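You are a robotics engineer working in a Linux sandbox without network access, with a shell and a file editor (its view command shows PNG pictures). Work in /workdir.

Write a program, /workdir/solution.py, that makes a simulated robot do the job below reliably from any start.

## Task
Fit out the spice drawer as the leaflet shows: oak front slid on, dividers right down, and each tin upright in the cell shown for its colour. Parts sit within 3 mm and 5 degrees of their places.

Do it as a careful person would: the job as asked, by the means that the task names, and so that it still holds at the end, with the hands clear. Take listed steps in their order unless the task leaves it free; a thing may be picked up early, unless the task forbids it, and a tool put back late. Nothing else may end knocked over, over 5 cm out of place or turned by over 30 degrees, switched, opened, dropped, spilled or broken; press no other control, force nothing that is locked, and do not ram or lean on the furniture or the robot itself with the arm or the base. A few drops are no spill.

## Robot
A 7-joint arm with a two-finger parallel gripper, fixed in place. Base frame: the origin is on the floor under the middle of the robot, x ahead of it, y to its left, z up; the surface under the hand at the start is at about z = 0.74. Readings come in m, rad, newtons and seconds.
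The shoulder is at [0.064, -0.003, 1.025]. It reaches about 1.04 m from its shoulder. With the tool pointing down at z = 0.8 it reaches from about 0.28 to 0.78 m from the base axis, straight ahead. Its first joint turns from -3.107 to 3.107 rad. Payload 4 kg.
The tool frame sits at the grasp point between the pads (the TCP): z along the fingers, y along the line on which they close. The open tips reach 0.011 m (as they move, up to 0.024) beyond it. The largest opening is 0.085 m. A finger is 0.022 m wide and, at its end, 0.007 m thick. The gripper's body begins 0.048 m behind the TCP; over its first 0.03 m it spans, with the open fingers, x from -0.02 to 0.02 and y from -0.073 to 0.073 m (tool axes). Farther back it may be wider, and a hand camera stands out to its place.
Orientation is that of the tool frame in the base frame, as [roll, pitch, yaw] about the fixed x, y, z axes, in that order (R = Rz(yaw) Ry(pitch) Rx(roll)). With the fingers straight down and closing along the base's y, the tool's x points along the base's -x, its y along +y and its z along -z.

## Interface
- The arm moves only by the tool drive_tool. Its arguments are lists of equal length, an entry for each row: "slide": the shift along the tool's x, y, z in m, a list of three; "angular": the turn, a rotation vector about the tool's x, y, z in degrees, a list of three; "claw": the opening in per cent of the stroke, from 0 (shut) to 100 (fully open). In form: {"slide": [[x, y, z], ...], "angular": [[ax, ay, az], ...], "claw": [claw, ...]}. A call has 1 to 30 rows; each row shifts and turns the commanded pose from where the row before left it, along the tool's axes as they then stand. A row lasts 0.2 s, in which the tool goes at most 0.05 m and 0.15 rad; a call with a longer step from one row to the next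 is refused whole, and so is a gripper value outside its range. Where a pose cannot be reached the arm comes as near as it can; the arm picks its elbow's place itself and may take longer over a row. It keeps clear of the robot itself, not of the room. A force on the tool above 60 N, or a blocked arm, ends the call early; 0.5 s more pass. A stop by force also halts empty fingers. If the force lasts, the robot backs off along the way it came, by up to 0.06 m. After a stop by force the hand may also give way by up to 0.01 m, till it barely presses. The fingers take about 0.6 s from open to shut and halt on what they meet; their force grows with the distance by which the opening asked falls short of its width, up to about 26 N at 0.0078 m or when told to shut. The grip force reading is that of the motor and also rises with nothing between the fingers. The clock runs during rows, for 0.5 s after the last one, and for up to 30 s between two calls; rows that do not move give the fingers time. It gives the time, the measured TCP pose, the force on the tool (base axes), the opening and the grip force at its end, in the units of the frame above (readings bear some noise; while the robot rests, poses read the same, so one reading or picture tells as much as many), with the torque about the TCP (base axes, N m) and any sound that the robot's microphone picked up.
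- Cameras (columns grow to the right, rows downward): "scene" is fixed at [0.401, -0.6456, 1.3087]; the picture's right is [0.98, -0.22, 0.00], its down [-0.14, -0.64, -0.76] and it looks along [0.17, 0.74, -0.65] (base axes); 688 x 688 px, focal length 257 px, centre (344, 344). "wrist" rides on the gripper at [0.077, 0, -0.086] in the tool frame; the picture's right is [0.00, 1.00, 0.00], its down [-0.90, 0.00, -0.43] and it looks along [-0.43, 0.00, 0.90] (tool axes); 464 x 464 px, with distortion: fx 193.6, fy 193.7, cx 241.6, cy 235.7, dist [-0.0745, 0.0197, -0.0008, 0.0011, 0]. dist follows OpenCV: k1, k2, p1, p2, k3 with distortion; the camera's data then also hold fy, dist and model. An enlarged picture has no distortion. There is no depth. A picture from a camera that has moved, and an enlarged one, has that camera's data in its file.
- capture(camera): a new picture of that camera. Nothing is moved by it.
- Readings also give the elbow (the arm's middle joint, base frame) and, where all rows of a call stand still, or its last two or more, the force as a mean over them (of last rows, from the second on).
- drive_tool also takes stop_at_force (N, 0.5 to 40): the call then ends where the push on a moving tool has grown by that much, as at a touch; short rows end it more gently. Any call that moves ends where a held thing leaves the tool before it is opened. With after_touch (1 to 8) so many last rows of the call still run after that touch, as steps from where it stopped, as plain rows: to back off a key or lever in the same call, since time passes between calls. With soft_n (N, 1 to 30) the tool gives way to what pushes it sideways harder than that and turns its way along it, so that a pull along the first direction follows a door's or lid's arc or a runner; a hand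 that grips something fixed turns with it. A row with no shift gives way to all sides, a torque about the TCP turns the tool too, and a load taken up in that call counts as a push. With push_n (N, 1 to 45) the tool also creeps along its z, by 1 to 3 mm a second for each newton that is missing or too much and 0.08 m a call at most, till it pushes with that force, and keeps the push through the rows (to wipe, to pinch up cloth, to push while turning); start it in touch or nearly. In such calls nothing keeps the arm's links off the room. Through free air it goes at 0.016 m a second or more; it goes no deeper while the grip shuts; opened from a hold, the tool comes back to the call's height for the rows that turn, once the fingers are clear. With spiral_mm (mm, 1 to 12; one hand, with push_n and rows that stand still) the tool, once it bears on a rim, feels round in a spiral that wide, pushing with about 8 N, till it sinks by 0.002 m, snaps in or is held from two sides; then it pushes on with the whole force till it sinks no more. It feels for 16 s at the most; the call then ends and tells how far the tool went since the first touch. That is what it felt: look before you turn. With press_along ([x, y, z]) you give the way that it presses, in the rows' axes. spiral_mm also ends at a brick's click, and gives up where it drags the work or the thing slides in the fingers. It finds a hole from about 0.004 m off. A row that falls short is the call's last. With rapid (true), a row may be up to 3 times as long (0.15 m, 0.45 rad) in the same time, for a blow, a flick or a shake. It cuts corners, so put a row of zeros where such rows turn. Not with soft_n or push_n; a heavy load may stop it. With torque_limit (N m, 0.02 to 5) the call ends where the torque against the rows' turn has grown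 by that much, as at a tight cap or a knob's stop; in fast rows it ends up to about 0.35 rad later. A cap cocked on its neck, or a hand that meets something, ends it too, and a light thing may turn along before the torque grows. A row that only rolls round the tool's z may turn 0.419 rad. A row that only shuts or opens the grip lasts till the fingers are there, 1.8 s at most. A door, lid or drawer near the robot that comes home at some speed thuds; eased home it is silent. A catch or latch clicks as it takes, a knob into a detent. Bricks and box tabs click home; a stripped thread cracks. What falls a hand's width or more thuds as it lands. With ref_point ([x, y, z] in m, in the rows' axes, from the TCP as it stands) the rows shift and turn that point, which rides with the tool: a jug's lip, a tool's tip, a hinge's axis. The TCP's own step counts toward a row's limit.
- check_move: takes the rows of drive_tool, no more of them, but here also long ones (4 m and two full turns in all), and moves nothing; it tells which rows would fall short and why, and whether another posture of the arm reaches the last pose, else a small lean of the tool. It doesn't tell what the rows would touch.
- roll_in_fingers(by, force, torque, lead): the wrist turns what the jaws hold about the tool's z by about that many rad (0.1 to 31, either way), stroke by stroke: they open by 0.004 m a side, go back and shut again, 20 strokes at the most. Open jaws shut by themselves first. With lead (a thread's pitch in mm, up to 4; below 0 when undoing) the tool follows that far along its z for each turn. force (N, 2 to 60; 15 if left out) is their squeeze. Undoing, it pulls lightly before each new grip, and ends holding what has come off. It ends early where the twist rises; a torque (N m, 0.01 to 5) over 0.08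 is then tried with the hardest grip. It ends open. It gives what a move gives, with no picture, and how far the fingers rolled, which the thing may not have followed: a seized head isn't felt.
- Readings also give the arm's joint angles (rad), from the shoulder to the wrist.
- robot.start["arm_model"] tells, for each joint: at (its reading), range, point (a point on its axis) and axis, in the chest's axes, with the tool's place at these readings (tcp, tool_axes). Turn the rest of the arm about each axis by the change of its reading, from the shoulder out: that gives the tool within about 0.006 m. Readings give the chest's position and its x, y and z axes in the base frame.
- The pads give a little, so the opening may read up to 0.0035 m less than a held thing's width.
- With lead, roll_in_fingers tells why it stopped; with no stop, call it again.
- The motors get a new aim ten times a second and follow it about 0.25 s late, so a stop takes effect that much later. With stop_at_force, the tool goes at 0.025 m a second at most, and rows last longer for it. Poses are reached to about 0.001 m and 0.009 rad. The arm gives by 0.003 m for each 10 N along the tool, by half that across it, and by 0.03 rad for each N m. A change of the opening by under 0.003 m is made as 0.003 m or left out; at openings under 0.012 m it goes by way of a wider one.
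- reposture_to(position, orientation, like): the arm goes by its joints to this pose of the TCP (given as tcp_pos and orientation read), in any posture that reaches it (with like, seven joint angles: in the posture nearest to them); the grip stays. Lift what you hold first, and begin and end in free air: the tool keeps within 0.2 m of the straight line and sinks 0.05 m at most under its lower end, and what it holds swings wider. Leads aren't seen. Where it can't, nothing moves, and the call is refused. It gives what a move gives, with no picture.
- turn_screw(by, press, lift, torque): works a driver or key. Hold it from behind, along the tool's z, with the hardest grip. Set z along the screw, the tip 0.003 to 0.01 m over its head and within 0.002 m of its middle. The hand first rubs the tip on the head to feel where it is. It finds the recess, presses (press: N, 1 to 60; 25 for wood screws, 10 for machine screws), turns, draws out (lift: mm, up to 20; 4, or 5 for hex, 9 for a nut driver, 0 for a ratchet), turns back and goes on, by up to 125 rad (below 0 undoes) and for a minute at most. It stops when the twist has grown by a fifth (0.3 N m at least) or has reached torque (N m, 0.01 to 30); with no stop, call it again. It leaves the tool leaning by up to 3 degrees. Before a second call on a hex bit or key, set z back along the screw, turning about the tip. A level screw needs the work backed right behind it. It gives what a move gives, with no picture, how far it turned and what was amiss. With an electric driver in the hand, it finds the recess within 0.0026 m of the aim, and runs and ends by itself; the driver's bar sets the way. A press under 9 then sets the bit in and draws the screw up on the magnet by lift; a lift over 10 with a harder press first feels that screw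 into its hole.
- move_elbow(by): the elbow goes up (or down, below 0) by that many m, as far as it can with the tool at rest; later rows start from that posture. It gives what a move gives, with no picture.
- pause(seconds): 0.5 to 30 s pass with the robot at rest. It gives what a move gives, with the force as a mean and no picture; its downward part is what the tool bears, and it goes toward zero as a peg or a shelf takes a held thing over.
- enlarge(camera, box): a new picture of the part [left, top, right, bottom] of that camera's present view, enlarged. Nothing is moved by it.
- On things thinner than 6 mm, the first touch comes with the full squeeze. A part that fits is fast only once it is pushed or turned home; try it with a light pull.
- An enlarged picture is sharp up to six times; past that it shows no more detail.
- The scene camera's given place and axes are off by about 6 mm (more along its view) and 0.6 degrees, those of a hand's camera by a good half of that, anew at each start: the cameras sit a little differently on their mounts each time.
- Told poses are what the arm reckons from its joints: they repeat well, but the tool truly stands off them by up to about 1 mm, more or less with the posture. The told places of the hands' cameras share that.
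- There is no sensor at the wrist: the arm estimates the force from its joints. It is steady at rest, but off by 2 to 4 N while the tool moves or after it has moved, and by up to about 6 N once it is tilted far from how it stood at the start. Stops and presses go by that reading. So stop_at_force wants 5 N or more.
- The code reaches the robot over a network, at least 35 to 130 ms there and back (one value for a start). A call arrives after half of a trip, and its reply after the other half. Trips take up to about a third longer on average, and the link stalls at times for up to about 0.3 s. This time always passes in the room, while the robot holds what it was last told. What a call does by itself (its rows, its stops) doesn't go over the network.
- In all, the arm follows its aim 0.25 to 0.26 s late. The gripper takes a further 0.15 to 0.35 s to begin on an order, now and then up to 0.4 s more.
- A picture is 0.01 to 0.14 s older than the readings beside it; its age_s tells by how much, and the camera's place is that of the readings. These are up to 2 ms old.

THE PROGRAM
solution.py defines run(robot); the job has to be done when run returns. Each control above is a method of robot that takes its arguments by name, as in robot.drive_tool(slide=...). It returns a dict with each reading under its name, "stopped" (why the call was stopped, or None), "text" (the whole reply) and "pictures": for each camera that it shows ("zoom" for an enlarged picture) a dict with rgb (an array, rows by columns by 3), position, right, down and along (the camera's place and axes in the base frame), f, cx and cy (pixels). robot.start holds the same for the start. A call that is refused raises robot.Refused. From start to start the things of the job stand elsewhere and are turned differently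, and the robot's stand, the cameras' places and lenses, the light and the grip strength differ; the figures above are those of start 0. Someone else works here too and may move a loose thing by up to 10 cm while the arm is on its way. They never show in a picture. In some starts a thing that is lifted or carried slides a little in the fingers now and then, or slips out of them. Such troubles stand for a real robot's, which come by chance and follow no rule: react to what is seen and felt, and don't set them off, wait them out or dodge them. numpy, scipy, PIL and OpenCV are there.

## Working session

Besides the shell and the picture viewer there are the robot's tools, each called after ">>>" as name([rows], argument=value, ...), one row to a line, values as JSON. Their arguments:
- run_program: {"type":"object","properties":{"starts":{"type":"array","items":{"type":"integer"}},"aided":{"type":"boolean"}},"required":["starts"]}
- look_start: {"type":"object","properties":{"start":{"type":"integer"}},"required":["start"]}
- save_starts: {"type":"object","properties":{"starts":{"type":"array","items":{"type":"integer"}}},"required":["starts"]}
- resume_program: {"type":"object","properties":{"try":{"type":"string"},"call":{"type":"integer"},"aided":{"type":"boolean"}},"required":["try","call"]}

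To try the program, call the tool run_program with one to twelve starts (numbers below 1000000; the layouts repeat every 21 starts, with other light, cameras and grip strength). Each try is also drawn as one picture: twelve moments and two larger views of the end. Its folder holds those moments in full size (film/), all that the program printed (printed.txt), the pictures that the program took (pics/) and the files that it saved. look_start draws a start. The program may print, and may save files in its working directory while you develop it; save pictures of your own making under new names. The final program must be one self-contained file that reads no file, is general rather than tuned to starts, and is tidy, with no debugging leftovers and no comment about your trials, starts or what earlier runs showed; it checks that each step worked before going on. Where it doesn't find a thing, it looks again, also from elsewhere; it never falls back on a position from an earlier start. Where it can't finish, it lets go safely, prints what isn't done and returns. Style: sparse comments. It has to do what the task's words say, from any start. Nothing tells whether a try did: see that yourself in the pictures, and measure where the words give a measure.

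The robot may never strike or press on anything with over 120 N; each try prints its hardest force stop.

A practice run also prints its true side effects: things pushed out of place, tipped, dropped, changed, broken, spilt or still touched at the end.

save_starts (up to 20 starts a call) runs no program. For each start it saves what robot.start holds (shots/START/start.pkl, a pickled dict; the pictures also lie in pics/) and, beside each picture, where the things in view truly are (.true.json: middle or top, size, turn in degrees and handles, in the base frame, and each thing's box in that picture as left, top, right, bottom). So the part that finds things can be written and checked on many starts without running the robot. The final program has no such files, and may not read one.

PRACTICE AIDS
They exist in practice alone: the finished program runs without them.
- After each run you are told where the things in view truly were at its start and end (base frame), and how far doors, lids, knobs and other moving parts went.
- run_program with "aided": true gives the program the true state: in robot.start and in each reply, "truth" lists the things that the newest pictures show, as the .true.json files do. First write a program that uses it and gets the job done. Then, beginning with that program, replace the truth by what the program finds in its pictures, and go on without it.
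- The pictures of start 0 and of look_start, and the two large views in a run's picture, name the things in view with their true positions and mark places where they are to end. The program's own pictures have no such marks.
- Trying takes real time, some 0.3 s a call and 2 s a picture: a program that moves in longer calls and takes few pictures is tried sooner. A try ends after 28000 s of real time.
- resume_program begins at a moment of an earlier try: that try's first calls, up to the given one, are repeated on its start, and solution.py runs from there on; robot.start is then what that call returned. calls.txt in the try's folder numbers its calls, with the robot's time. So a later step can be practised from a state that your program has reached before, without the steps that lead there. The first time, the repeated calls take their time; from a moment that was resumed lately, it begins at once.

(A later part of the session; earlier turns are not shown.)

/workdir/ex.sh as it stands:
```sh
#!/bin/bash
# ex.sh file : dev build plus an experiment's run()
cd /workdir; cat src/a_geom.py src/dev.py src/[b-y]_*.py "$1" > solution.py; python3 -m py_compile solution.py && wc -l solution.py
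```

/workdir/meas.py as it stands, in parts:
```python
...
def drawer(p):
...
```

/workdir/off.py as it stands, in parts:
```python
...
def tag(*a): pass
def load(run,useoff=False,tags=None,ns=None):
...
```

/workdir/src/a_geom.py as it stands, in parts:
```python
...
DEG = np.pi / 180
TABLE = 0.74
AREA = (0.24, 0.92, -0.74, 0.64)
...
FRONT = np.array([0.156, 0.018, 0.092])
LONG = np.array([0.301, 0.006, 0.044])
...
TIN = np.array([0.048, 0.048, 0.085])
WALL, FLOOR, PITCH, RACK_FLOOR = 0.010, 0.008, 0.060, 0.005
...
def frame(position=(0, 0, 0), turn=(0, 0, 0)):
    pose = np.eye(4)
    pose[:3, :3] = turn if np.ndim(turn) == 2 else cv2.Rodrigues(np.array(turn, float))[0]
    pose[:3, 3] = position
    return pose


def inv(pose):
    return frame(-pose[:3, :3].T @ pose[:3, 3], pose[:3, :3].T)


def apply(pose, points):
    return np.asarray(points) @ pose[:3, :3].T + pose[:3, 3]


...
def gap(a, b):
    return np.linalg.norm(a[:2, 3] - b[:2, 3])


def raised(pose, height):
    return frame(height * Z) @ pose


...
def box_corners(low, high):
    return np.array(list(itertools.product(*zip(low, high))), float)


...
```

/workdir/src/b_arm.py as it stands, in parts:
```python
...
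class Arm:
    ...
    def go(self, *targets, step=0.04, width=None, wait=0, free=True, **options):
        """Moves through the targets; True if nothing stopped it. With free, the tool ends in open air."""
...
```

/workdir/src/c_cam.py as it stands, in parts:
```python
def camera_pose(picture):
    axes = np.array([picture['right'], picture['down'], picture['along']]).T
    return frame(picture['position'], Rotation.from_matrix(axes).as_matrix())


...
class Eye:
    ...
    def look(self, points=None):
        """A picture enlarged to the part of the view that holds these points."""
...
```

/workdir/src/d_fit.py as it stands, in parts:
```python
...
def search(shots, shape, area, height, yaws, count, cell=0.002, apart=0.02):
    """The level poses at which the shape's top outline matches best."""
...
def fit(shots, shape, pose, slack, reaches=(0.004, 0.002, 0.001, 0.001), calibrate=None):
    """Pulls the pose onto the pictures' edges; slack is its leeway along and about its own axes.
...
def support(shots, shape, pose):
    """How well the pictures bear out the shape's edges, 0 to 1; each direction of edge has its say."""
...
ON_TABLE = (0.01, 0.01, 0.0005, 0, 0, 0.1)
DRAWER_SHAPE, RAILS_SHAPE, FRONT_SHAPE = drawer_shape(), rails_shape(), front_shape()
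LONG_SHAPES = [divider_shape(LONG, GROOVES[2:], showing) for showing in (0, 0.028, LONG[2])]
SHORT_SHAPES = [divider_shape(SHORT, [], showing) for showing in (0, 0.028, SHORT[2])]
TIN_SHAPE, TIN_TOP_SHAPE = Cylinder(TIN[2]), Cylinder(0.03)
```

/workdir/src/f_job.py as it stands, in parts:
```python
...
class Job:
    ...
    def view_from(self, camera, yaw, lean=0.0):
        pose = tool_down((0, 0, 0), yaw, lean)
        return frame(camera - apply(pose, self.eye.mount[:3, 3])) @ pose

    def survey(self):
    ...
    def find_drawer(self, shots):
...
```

>>> run_program(starts=[0,1,2,3,4,5], aided=true)

```text
start 0: the program ran to its end; ended at 574 s after 311 calls; force stops 0; side effects: none; picture: runs/013_start0/film.png
truly, at the start (base frame, m): oak drawer front middle [0.751, -0.314, 0.786], turned 14.0 degrees; long divider middle [0.785, -0.006, 0.767], turned -85.0 degrees; short divider middle [0.715, -0.088, 0.767], turned -85.0 degrees; short divider middle [0.703, 0.063, 0.767], turned -85.0 degrees; short divider middle [0.753, -0.085, 0.767], turned -85.0 degrees; short divider middle [0.741, 0.066, 0.767], turned -85.0 degrees; cinnamon tin middle [0.505, 0.166, 0.782], turned -154.0 degrees; paprika tin middle [0.388, 0.165, 0.782], turned 8.0 degrees; turmeric tin middle [0.42, -0.275, 0.782], turned -114.0 degrees; thyme tin middle [0.71, 0.175, 0.782], turned -78.0 degrees; cloves tin middle [0.566, 0.255, 0.782], turned 50.0 degrees; ginger tin middle [0.635, -0.302, 0.782], turned 130.0 degrees; poppy seeds tin middle [0.746, 0.271, 0.782], turned -94.0 degrees; mace tin middle [0.594, 0.148, 0.782], turned -100.0 degrees; nutmeg tin middle [0.597, -0.395, 0.782], turned -82.0 degrees; juniper tin middle [0.528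, -0.283, 0.782], turned -68.0 degrees
truly, at the end (base frame, m): oak drawer front middle [0.57, -0.227, 0.787], turned -90.0 degrees; long divider middle [0.571, -0.06, 0.769], turned -90.0 degrees; short divider middle [0.714, -0.09, 0.767], turned -85.0 degrees; short divider middle [0.571, 0.03, 0.769], turned 0.0 degrees; short divider middle [0.571, -0.03, 0.769], turned 0.0 degrees; short divider middle [0.571, -0.09, 0.769], turned 0.0 degrees; cinnamon tin middle [0.602, 0.061, 0.789], turned -130.0 degrees; paprika tin middle [0.603, 0.001, 0.789], turned 26.0 degrees; turmeric tin middle [0.602, -0.061, 0.789], turned -122.0 degrees; thyme tin middle [0.601, -0.121, 0.789], turned -138.0 degrees; cloves tin middle [0.601, -0.18, 0.789], turned -21.0 degrees; ginger tin middle [0.542, 0.061, 0.789], turned -157.0 degrees; poppy seeds tin middle [0.541, 0.0, 0.789], turned -71.0 degrees; mace tin middle [0.543, -0.061, 0.789], turned 155.0 degrees; nutmeg tin middle [0.543, -0.121, 0.789], turned -90.0 degrees; juniper tin middle [0.542, -0.181, 0.789], turned -37.0 degrees

start 1: the program ran to its end; ended at 569 s after 305 calls; force stops 0; side effects: none; picture: runs/013_start1/film.png
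truly, at the start (base frame, m): oak drawer front middle [0.721, -0.293, 0.786], turned -35.0 degrees; long divider middle [0.786, 0.022, 0.767], turned -95.0 degrees; short divider middle [0.703, -0.046, 0.767], turned -95.0 degrees; short divider middle [0.718, 0.105, 0.767], turned -95.0 degrees; short divider middle [0.741, -0.05, 0.767], turned -95.0 degrees; short divider middle [0.755, 0.102, 0.767], turned -95.0 degrees; cinnamon tin middle [0.639, 0.317, 0.782], turned -157.0 degrees; paprika tin middle [0.412, 0.111, 0.782], turned 94.0 degrees; turmeric tin middle [0.403, -0.364, 0.782], turned -152.0 degrees; thyme tin middle [0.698, 0.233, 0.782], turned -60.0 degrees; cloves tin middle [0.517, 0.221, 0.782], turned -60.0 degrees; ginger tin middle [0.703, -0.161, 0.782], turned -151.0 degrees; poppy seeds tin middle [0.768, 0.318, 0.782], turned -139.0 degrees; mace tin middle [0.613, 0.213, 0.782], turned -81.0 degrees; nutmeg tin middle [0.551, -0.28, 0.782], turned -40.0 degrees; juniper tin middle [0.44, -0.218, 0.782], turned -62.0 degrees
truly, at the end (base frame, m): oak drawer front middle [0.57, -0.176, 0.787], turned -90.0 degrees; long divider middle [0.57, -0.009, 0.769], turned -90.0 degrees; short divider middle [0.57, 0.081, 0.769], turned 0.0 degrees; short divider middle [0.57, 0.021, 0.769], turned 0.0 degrees; short divider middle [0.57, -0.039, 0.769], turned 0.0 degrees; short divider middle [0.57, -0.099, 0.769], turned 0.0 degrees; cinnamon tin middle [0.601, 0.112, 0.789], turned -142.0 degrees; paprika tin middle [0.602, 0.052, 0.789], turned 121.0 degrees; turmeric tin middle [0.601, -0.009, 0.789], turned -150.0 degrees; thyme tin middle [0.6, -0.069, 0.789], turned -126.0 degrees; cloves tin middle [0.6, -0.129, 0.789],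 turned -132.0 degrees; ginger tin middle [0.541, 0.112, 0.789], turned -92.0 degrees; poppy seeds tin middle [0.541, 0.051, 0.789], turned -118.0 degrees; mace tin middle [0.541, -0.009, 0.789], turned -148.0 degrees; nutmeg tin middle [0.542, -0.069, 0.789], turned -56.0 degrees; juniper tin middle [0.541, -0.13, 0.789], turned -77.0 degrees

start 2: the program ran to its end; ended at 572 s after 317 calls; force stops 0; side effects: none; picture: runs/013_start2/film.png
truly, at the start (base frame, m): oak drawer front middle [0.775, -0.306, 0.786], turned 9.0 degrees; long divider middle [0.788, -0.021, 0.767], turned -90.0 degrees; short divider middle [0.712, -0.097, 0.767], turned -90.0 degrees; short divider middle [0.712, 0.055, 0.767], turned -90.0 degrees; short divider middle [0.75, -0.097, 0.767], turned -90.0 degrees; short divider middle [0.75, 0.055, 0.767], turned -90.0 degrees; cinnamon tin middle [0.649, 0.264, 0.782], turned 63.0 degrees; paprika tin middle [0.508, 0.16, 0.782], turned -129.0 degrees; turmeric tin middle [0.479, -0.436, 0.782], turned -60.0 degrees; thyme tin middle [0.728, 0.168, 0.782], turned -81.0 degrees; cloves tin middle [0.419, 0.277, 0.782], turned -52.0 degrees; ginger tin middle [0.664, -0.307, 0.782], turned -153.0 degrees; poppy seeds tin middle [0.745, 0.242, 0.782], turned -81.0 degrees; mace tin middle [0.609, 0.178, 0.782], turned -102.0 degrees; nutmeg tin middle [0.539, -0.304, 0.782], turned -74.0 degrees; juniper tin middle [0.45, -0.283, 0.782], turned -80.0 degrees
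truly, at the end (base frame, m): oak drawer front middle [0.569, -0.225, 0.787], turned -90.0 degrees; long divider middle [0.569, -0.059, 0.769], turned -90.0 degrees; short divider middle [0.569, 0.031, 0.769], turned 0.0 degrees; short divider middle [0.569, -0.029, 0.769], turned 0.0 degrees; short divider middle [0.569, -0.089, 0.769], turned 0.0 degrees; short divider middle [0.569, -0.149, 0.769], turned 0.0 degrees; cinnamon tin middle [0.599, 0.062, 0.789], turned 85.0 degrees; paprika tin middle [0.599, 0.001, 0.789], turned 166.0 degrees; turmeric tin middle [0.6, -0.06, 0.789], turned -59.0 degrees; thyme tin middle [0.6, -0.12, 0.789], turned -155.0 degrees; cloves tin middle [0.599, -0.178, 0.789], turned -135.0 degrees; ginger tin middle [0.538, 0.061, 0.789], turned -90.0 degrees; poppy seeds tin middle [0.539, 0.0, 0.789], turned -145.0 degrees; mace tin middle [0.539, -0.06, 0.789], turned -164.0 degrees; nutmeg tin middle [0.541, -0.12, 0.789], turned -87.0 degrees; juniper tin middle [0.54, -0.18, 0.789], turned -89.0 degrees

start 3: the program ran to its end; ended at 557 s after 296 calls; force stops 0; side effects: none; picture: runs/013_start3/film.png
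truly, at the start (base frame, m): oak drawer front middle [0.753, -0.296, 0.786], turned 37.0 degrees; long divider middle [0.766, 0.046, 0.767], turned -94.0 degrees; short divider middle [0.685, -0.025, 0.767], turned -94.0 degrees; short divider middle [0.695, 0.127, 0.767], turned -94.0 degrees; short divider middle [0.723, -0.027, 0.767], turned -94.0 degrees; short divider middle [0.733, 0.125, 0.767], turned -94.0 degrees; cinnamon tin middle [0.608, 0.315, 0.782], turned -124.0 degrees; paprika tin middle [0.538, 0.207, 0.782], turned -90.0 degrees; turmeric tin middle [0.429, -0.255, 0.782], turned -84.0 degrees; thyme tin middle [0.702, 0.233, 0.782], turned -74.0 degrees; cloves tin middle [0.464, 0.339, 0.782], turned -37.0 degrees; ginger tin middle [0.615, -0.239, 0.782], turned -102.0 degrees; poppy seeds tin middle [0.684, 0.316, 0.782], turned -94.0 degrees; mace tin middle [0.624, 0.22, 0.782], turned -92.0 degrees; nutmeg tin middle [0.603, -0.366, 0.782], turned -94.0 degrees; juniper tin middle [0.509, -0.293, 0.782], turned -33.0 degrees
truly, at the end (base frame, m): oak drawer front middle [0.569, -0.177, 0.787], turned -90.0 degrees; long divider middle [0.569, -0.01, 0.769], turned -90.0 degrees; short divider middle [0.57, 0.08, 0.769], turned 0.0 degrees; short divider middle [0.57, 0.02, 0.769], turned 0.0 degrees; short divider middle [0.569, -0.04, 0.769], turned 0.0 degrees; short divider middle [0.569, -0.1, 0.769], turned 0.0 degrees; cinnamon tin middle [0.6, 0.11, 0.789], turned -109.0 degrees; paprika tin middle [0.6, 0.05, 0.789], turned -68.0 degrees; turmeric tin middle [0.601, -0.012, 0.789], turned -94.0 degrees; thyme tin middle [0.6, -0.072, 0.789], turned -140.0 degrees; cloves tin middle [0.6, -0.131, 0.789], turned -122.0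 degrees; ginger tin middle [0.541, 0.111, 0.789], turned 11.0 degrees; poppy seeds tin middle [0.541, 0.051, 0.789], turned -76.0 degrees; mace tin middle [0.54, -0.011, 0.789], turned -159.0 degrees; nutmeg tin middle [0.541, -0.072, 0.789], turned -105.0 degrees; juniper tin middle [0.54, -0.131, 0.789], turned -45.0 degrees

start 4: the program ran to its end; ended at 589 s after 317 calls; force stops 0; side effects: none; picture: runs/013_start4/film.png
truly, at the start (base frame, m): oak drawer front middle [0.739, -0.37, 0.786], turned -16.0 degrees; long divider middle [0.768, -0.081, 0.767], turned -91.0 degrees; short divider middle [0.691, -0.156, 0.767], turned -91.0 degrees; short divider middle [0.693, -0.004, 0.767], turned -91.0 degrees; short divider middle [0.729, -0.157, 0.767], turned -91.0 degrees; short divider middle [0.731, -0.005, 0.767], turned -91.0 degrees; cinnamon tin middle [0.687, 0.218, 0.782], turned -113.0 degrees; paprika tin middle [0.571, 0.102, 0.782], turned -134.0 degrees; turmeric tin middle [0.494, -0.435, 0.782], turned 55.0 degrees; thyme tin middle [0.753, 0.119, 0.782], turned -48.0 degrees; cloves tin middle [0.601, 0.215, 0.782], turned -58.0 degrees; ginger tin middle [0.631, -0.339, 0.782], turned -132.0 degrees; poppy seeds tin middle [0.767, 0.205, 0.782], turned -15.0 degrees; mace tin middle [0.667, 0.129, 0.782], turned -70.0 degrees; nutmeg tin middle [0.595, -0.436, 0.782], turned -50.0 degrees; juniper tin middle [0.504, -0.352, 0.782], turned -145.0 degrees
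truly, at the end (base frame, m): oak drawer front middle [0.572, -0.273, 0.787], turned -90.0 degrees; long divider middle [0.574, -0.106, 0.769], turned -90.0 degrees; short divider middle [0.574, -0.016, 0.769], turned 0.0 degrees; short divider middle [0.574, -0.076, 0.769], turned 0.0 degrees; short divider middle [0.573, -0.137, 0.769], turned 0.0 degrees; short divider middle [0.573, -0.196, 0.769], turned 0.0 degrees; cinnamon tin middle [0.607, 0.016, 0.789], turned -87.0 degrees; paprika tin middle [0.606, -0.048, 0.789], turned 124.0 degrees; turmeric tin middle [0.606, -0.108, 0.789], turned 55.0 degrees; thyme tin middle [0.604, -0.166, 0.789], turned -103.0 degrees; cloves tin middle [0.603, -0.226, 0.789], turned -125.0 degrees; ginger tin middle [0.545, 0.015, 0.789], turned -86.0 degrees; poppy seeds tin middle [0.547, -0.046, 0.789], turned -76.0 degrees; mace tin middle [0.544, -0.107, 0.789], turned -127.0 degrees; nutmeg tin middle [0.544, -0.167, 0.789], turned -55.0 degrees; juniper tin middle [0.544, -0.227, 0.789], turned -152.0 degrees

start 5: the program ran to its end; ended at 548 s after 296 calls; force stops 0; side effects: none; picture: runs/013_start5/film.png
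truly, at the start (base frame, m): oak drawer front middle [0.757, -0.377, 0.786], turned -4.0 degrees; long divider middle [0.774, -0.068, 0.767], turned -79.0 degrees; short divider middle [0.715, -0.157, 0.767], turned -79.0 degrees; short divider middle [0.685, -0.008, 0.767], turned -79.0 degrees; short divider middle [0.752, -0.15, 0.767], turned -79.0 degrees; short divider middle [0.722, -0.001, 0.767], turned -79.0 degrees; cinnamon tin middle [0.634, 0.244, 0.782], turned -95.0 degrees; paprika tin middle [0.395, 0.049, 0.782], turned -102.0 degrees; turmeric tin middle [0.491, -0.484, 0.782], turned -70.0 degrees; thyme tin middle [0.743, 0.135, 0.782], turned -82.0 degrees; cloves tin middle [0.564, 0.212, 0.782], turned -87.0 degrees; ginger tin middle [0.687, -0.316, 0.782], turned -126.0 degrees; poppy seeds tin middle [0.713, 0.226, 0.782], turned -77.0 degrees; mace tin middle [0.632, 0.127, 0.782], turned -87.0 degrees; nutmeg tin middle [0.694, -0.397, 0.782], turned -82.0 degrees; juniper tin middle [0.491, -0.405, 0.782], turned -87.0 degrees
truly, at the end (base frame, m): oak drawer front middle [0.572, -0.274, 0.787], turned -90.0 degrees; long divider middle [0.572, -0.107, 0.769], turned -90.0 degrees; short divider middle [0.572, -0.017, 0.769], turned 0.0 degrees; short divider middle [0.572, -0.077, 0.769], turned 0.0 degrees; short divider middle [0.572, -0.137, 0.769], turned 0.0 degrees; short divider middle [0.572, -0.197, 0.769], turned 0.0 degrees; cinnamon tin middle [0.603, 0.013, 0.789], turned -73.0 degrees; paprika tin middle [0.603, -0.049, 0.789], turned -155.0 degrees; turmeric tin middle [0.604, -0.109, 0.789], turned -67.0 degrees; thyme tin middle [0.604, -0.168, 0.789], turned -138.0 degrees; cloves tin middle [0.604, -0.227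, 0.789], turned -155.0 degrees; ginger tin middle [0.544, 0.014, 0.789], turned -55.0 degrees; poppy seeds tin middle [0.544, -0.048, 0.789], turned -141.0 degrees; mace tin middle [0.543, -0.107, 0.789], turned -145.0 degrees; nutmeg tin middle [0.544, -0.17, 0.789], turned -95.0 degrees; juniper tin middle [0.543, -0.228, 0.789], turned -89.0 degrees
```

```bash
cd /workdir && for s in 0 1 2 3 4 5; do echo S$s; grep -E "TROUBLE|RETRY|FALLEN|MISSING" runs/013_start$s/log.txt | cut -c1-200; grep "press left" runs/013_start$s/log.txt | awk '{printf "%s ", $3}'; echo; done
```

```text
S0
TROUBLE 143.5 the short slipped out of the fingers
FALLEN {'name': 'short divider', 'centre': [0.714, -0.09, 0.767], 'size': [0.121, 0.006, 0.044], 'yaw': -85.0, 'tilt': 8, 'foot_top_z': [0.745, 0.789]}
RETRY short
MISSING short
-0.1 -2.0 -1.8 -1.9 -1.7 
S1
RETRY front
1.3 -0.4 -0.2 -0.7 -0.4 -0.4 
S2
TROUBLE 418.9 the ginger is no longer where it was
1.5 -0.4 -0.4 -0.6 -0.4 -0.4 
S3
0.1 -1.7 -1.7 -1.7 -1.7 -1.8 
S4
TROUBLE 425.1 the ginger is no longer where it was
1.9 0.1 -0.1 0.2 0.1 0.2 
S5
1.0 -0.7 -0.8 -0.5 -0.8 -0.8 
```

```bash
cd /workdir && cat > tr.py <<'EOF'
import pickle,sys,numpy as np
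def recs(run):
    R=[];f=open(run+'/shots.pkl','rb')
    while 1:
        try:R.append(pickle.load(f))
        except EOFError:return R
if __name__=='__main__':
  for run in sys.argv[1:]:
    last={}
    for r in recs(run):
        for t in r['truth'] or []:
            if 'short' in t['name']: continue
            c=np.array(t['centre'])
            if t['name'] in last and np.linalg.norm(c-last[t['name']][0])>0.008 and not r['tag'].startswith(('held','after')):
                print(run,t['name'],last[t['name']],'->',c,t['yaw'],r['t'],r['tag'])
            last[t['name']]=(c,r['t'])
EOF
python3 tr.py runs/013_start*; grep -B9 TROUBLE runs/013_start0/log.txt | sed -E 's/ +/ /g; s/miss \[[^]]*\] \[[^]]*\]//' | cut -c1-160 | tail -6
for s in 0 1 2 3 4 5; do echo S$s; grep -E "^drawer [^n]" runs/013_start$s/log.txt | cut -c1-150; grep -B1 -A2 "== held" runs/013_start$s/log.txt | grep -E "<|^hold" | sed -E 's/.*</</; s/ +/ /g' | paste - - | cut -c1-90 | awk -v s=$s 's==4||s==0'; done
```

```text
runs/013_start2 ginger tin (array([ 0.664, -0.307,  0.782]), None) -> [ 0.705 -0.226  0.782] -155.0 None pre front
runs/013_start4 ginger tin (array([ 0.631, -0.339,  0.782]), None) -> [ 0.65  -0.412  0.782] -135.0 None pre front
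 go 134.6 [ 0.7159 -0.0884 0.874 ]  F [1.2 1.7 0.6] w 0.0215 
 go 138.4 [ 0.7159 -0.0884 0.7929]  F [ 0.5 1.3 -0.4] w 0.0215 <short [-0.4 0.6 26.6] h44 t0> 
 go 140.8 [ 0.716 -0.0884 0.793 ]  F [ 0.6 0.9 -0.1] w 0.0061 <short [-0.5 0.2 26.3] h44 t0> 
 go 142.1 [ 0.716 -0.0884 0.813 ]  F [ 1.1 0.5 -2. ] w 0.0061 <short [-0.1 0.1 25.8] h44 t0> 
 go 143.5 [ 0.716 -0.0884 0.8963]  F [ 1.3 1.2 -0.1] w 0.0 stopped in row 5: the held thing left the tool; the commanded pose is now the measured one
TROUBLE 143.5 the short slipped out of the fingers
S0
drawer [ 0.5682 -0.0601  0.799 ] -89.95531476387447 0.5007031865896073 [0.79, 0.83, 0.77, 0.78] cal [-1.844 -1.476 -0.567] [-0.078 -0.082  0.327]
<oak d [ 8.4 -0.6 43. ] h93 t0> 	hold [-0.247 0.139 0.019] [ 0.013 -0.002 0.055] 0.56
<long [-1. 0.3 19.2] h44 t0> 	hold [-0.79 0.23 0.001] [0. 0. 0.146] 0.52
<short [-1.7 0.3 25.1] h44 t0> 	hold [-2.371 0.342 -0.001] [0.001 0. 0.089] 0.63
<short [-0.2 0.4 26.3] h44 t0> 	hold [-0.611 0.329 -0.002] [0. 0. 0.083] 0.59
<short [-0.1 -0.3 25. ] h44 t0> 	hold [-0.034 0.091 -0.003] [-0. 0. 0.02] 0.64
<short [-0.9 -0.1 28.3] h45 t0> 	hold [-0.595 0.32 -0.001] [0. 0. 0.083] 0.55
<cinna [ 1.3 -0.2 36.5] h85 t0> 	hold [-0.415 0.342 -0.025] [0.022 0.005 0. ] 0.56
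<papri [ 1.3 0.1 36. ] h85 t0> 	hold [ 0.638 0.227 -0.01 ] [ 0.013 0.003 -0. ] 0.56
<turme [ 0.5 0.2 36.2] h85 t0> 	hold [-0.223 0.199 -0.076] [ 0.009 0.014 -0. ] 0.58
<thyme [ 0.4 -0.5 35.6] h85 t0> 	hold [-0.599 0.199 -0.079] [ 0.007 0.012 -0. ] 0.51
<clove [ 0.6 0.1 35.4] h85 t0> 	hold [-0.669 0.158 -0.072] [0.009 0.009 0. ] 0.67
<ginge [ 1.6 -0.6 35.1] h85 t0> 	hold [-0.046 0.252 -0.036] [0.014 0.002 0. ] 0.6
<poppy [-2.3 0.6 36.3] h86 t0> 	hold [ 0.314 0.202 -0.015] [ 0.006 -0.003 0. ] 0.56
<mace [ 1.6 0.1 36.7] h86 t1> 	hold [-0.156 0.27 -0.051] [0.016 0.003 0. ] 0.61
<nutme [ 0.1 -0.3 36.3] h85 t0> 	hold [-1.513 0.276 -0.029] [ 0.017 0.006 -0. ] 0.61
<junip [ 0.6 -0.3 35.7] h85 t0> 	hold [-0.859 0.146 -0.068] [0.012 0.009 0. ] 0.68
S1
drawer [ 0.5685 -0.0096  0.7973] -89.90046652989179 0.5115052331862864 [0.75, 0.78, 0.77, 0.83] cal [2.495 3.066 0.808] [-0.024  0.317 -0.217]
S2
drawer [ 0.5677 -0.0598  0.7975] -89.91927149627583 0.5816103720529091 [0.69, 0.69, 0.71, 0.75] cal [-4.541 -0.37  -2.39 ] [-0.065  0.091  0.076]
S3
drawer [ 0.5682 -0.0111  0.7989] -90.02713603312498 0.49035975070667426 [0.78, 0.82, 0.79, 0.83] cal [-0.439  1.881  3.236] [0.31  0.09  0.292]
S4
drawer [ 0.569  -0.1098  0.797 ] -89.98890051470154 0.3533267112628123 [0.72, 0.79, 0.74, 0.82] cal [ 2.805  1.87  -7.308] [-0.038 -0.081  0.117]
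<oak d [ 1.5 -0.4 40.4] h92 t1> 	hold [-2.929 -0.225 -0.025] [-0.002 0.008 -0.074] 0.56
<long [-1.4 -0.1 18.3] h44 t0> 	hold [-0.124 -0.253 -0.001] [-0. 0.001 -0.098] 0.49
<short [ 1. -0.5 26.1] h44 t0> 	hold [ 0.161 -0.414 -0.003] [-0. 0. -0.099] 0.43
<short [ 0.8 -0.4 27.1] h44 t0> 	hold [ 0.018 -0.413 -0.003] [-0. 0. -0.101] 0.29
<short [ 1.2 0.2 26. ] h44 t0> 	hold [ 0.417 -0.388 -0.003] [-0. 0. -0.096] 0.62
<short [ 0. -0. 25.8] h44 t0> 	hold [-0.629 -0.414 -0.002] [-0. 0. -0.099] 0.64
<cinna [ 0.4 -0.1 36.7] h86 t0> 	hold [-1.33 -0.216 -0.006] [-0.011 0.007 -0. ] 0.42
<papri [-0.1 -0.1 36.3] h85 t0> 	hold [-1.682 -0.244 -0.006] [-0.018 0.006 -0. ] 0.52
<turme [-0. -0.3 37.3] h85 t0> 	hold [-1.458 -0.198 -0.01 ] [-0.009 0.004 -0. ] 0.49
<thyme [-0.3 0.1 37.2] h85 t0> 	hold [-1.081 -0.29 -0.011] [-0.014 0.004 -0. ] 0.5
<clove [-0.2 -0.2 36.1] h85 t0> 	hold [-1.034 -0.115 -0.013] [-0.004 0.009 -0. ] 0.4
<ginge [-1. -0.5 35.9] h85 t1> 	hold [-1.35 0.136 -0.019] [0.01 0.006 0. ] 0.34
<poppy [-4. 0.7 38.9] h85 t0> 	hold [-1.102 -0.364 -0.001] [-0.023 0.002 -0. ] 0.51
<mace [ 0.1 0.4 37.7] h85 t0> 	hold [-1.075 -0.383 -0. ] [-0.022 0.001 -0. ] 0.41
<nutme [-0.4 0.1 36.6] h85 t0> 	hold [-1.041 -0.24 -0.015] [-0.012 0.001 -0. ] 0.47
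<junip [ 1.2 -0.3 36. ] h85 t0> 	hold [ 0.028 -0.222 -0.009] [-0.013 0.006 0. ] 0.43
S5
drawer [ 0.5686 -0.1092  0.7978] -89.93166410805006 0.6663736636161438 [0.74, 0.83, 0.77, 0.82] cal [1.753 1.057 1.699] [ 0.002 -0.48  -0.288]
```

```bash
cd /workdir && cat > dev/e3.py <<'EOF'

def run(robot):
    job = Job(robot); arm = job.arm
    sc = robot.start['pictures']['scene']; C = camera_pose(sc)
    q = apply(inv(C), [0.93, -0.05, 0.8]); u = q[:2]/q[2]*sc['f'] + [sc['cx'], sc['cy']]
    l, t = (u - 85).astype(int).tolist()
    cv2.imwrite('leaf.png', robot.enlarge(camera='scene', box=[l, t, l+170, t+170])['pictures']['zoom']['rgb'][..., ::-1])
    shots = job.survey(); job.find_drawer(shots)
    arm.go(raised(arm.aim, 0.1), job.view_from(np.array([0.72, job.drawer.pose[1, 3], 1.15]), 0, 55 * DEG))
    tag('leaf'); job.eye.look(box_corners((0.86, job.drawer.pose[1, 3] - 0.3, 0.74), (1.0, job.drawer.pose[1, 3] + 0.3, 0.9)))
EOF
./ex.sh dev/e3.py; cat > t3.py <<'EOF'
from off import *
import sys
def true_parts(S):
    T={}
    for s in S:
        if s.tag=='survey':
            for t in s.rec['truth']: T[t['name'],tuple(t['centre'])]=t
    out=[]
    for t in T.values():
        pose=frame([*t['centre'][:2],t['foot_top_z'][1]],t['yaw']*DEG*Z)
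        if 'front' in t['name']: pose=pose@frame(turn=np.pi/2*Z)
        out.append((t['name'],pose))
    return out
if __name__=='__main__':
  for run in sys.argv[1:]:
    S,eye=load(run,True,ns=range(1,13)); T=true_parts(S); V=S[:8]; t0=time.time()
    def rep(name,shape,h,yaws,n,key,apart=0.02):
        c=search(V,shape,AREA,h,yaws,n,apart=apart); r=[]
        for p in c:
            p=fit(V,shape,p,ON_TABLE); ok=any(key in nm and gap(p,q)<0.006 for nm,q in T)
            r.append(('+' if ok else '-')+'%d'%(100*support(V,shape,p)))
        print(run[-7:],name,' '.join(r),round(time.time()-t0,1))
    rep('tin',TIN_SHAPE,TABLE+TIN[2],[0],16,'tin',0.035)
    rep('front',FRONT_SHAPE,TABLE+FRONT[2],np.arange(0,360,3)*DEG,8,'front')
    rep('long',LONG_SHAPES[1],TABLE+RACK_FLOOR+LONG[2],np.arange(0,180,1)*DEG,6,'long')
    rep('short',SHORT_SHAPES[1],TABLE+RACK_FLOOR+LONG[2],np.arange(0,180,2)*DEG,14,'short')
EOF
nproc; for s in 0 1 2 3 4 5; do python3 t3.py runs/013_start$s > /tmp/o$s & done; wait; cat /tmp/o[0-5]
```

```text
879 solution.py
2
_start0 tin +67 +56 +70 +57 +64 +50 +49 +52 +43 +45 -25 -11 -19 -11 -15 -13 6.1
_start0 front +64 -19 -13 -11 -17 -16 -15 -16 26.5
_start0 long +51 -32 -30 -27 -22 -29 64.4
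_start0 short +73 +72 +60 -40 +54 -38 -32 -42 -29 -26 -25 -28 -20 -25 75.7
_start1 tin +66 +56 +46 +45 +57 +56 +36 +54 +48 -23 +40 -17 -15 -9 -8 -15 4.2
_start1 front +65 -22 -11 -10 -16 -11 -13 -19 25.6
_start1 long +57 -32 -35 -27 -22 -29 62.8
_start1 short +71 +68 +69 +66 -38 -36 -51 -42 -22 -40 -24 -25 -31 -23 75.5
_start2 tin +64 +46 +59 +67 +37 +59 +49 +36 +32 +36 -17 -15 -20 -9 -9 -7 5.5
_start2 front +60 -14 -12 -23 -17 -13 -15 -15 27.5
_start2 long +49 -30 -31 -25 -25 -24 61.6
_start2 short +65 +47 +49 +50 -44 -30 -36 -33 -18 -25 -33 -22 -20 -27 74.6
_start3 tin +71 +58 +73 +65 +54 +56 +62 +59 +56 +48 -25 -10 -8 -14 -19 -7 6.1
_start3 front +69 -14 -22 -11 -14 -26 -22 -16 27.4
_start3 long +56 -37 -37 -29 -25 -32 61.3
_start3 short +67 +74 +66 +68 -38 -48 -35 -50 -43 -44 -25 -20 -40 -31 74.8
_start4 tin +68 +73 +65 +58 +40 +57 +52 +41 +40 +49 -22 -11 -13 -22 -9 -7 3.8
_start4 front +55 -12 -14 -8 -24 -11 -18 -16 25.8
_start4 long +49 -34 -36 -26 -19 -27 61.3
_start4 short +60 +63 +65 +60 -37 -46 -35 -34 -30 -16 -19 -28 -25 -27 75.0
_start5 tin +67 +67 +52 +62 +63 +48 +54 +47 +48 +53 -21 -9 -8 -11 -12 -12 4.7
_start5 front +55 -22 -18 -20 -12 -14 -13 -12 26.9
_start5 long +53 -36 -37 -27 -29 -32 59.4
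_start5 short +70 +72 +68 +74 -41 -47 -37 -40 -33 -27 -26 -46 -32 -24 73.6
```

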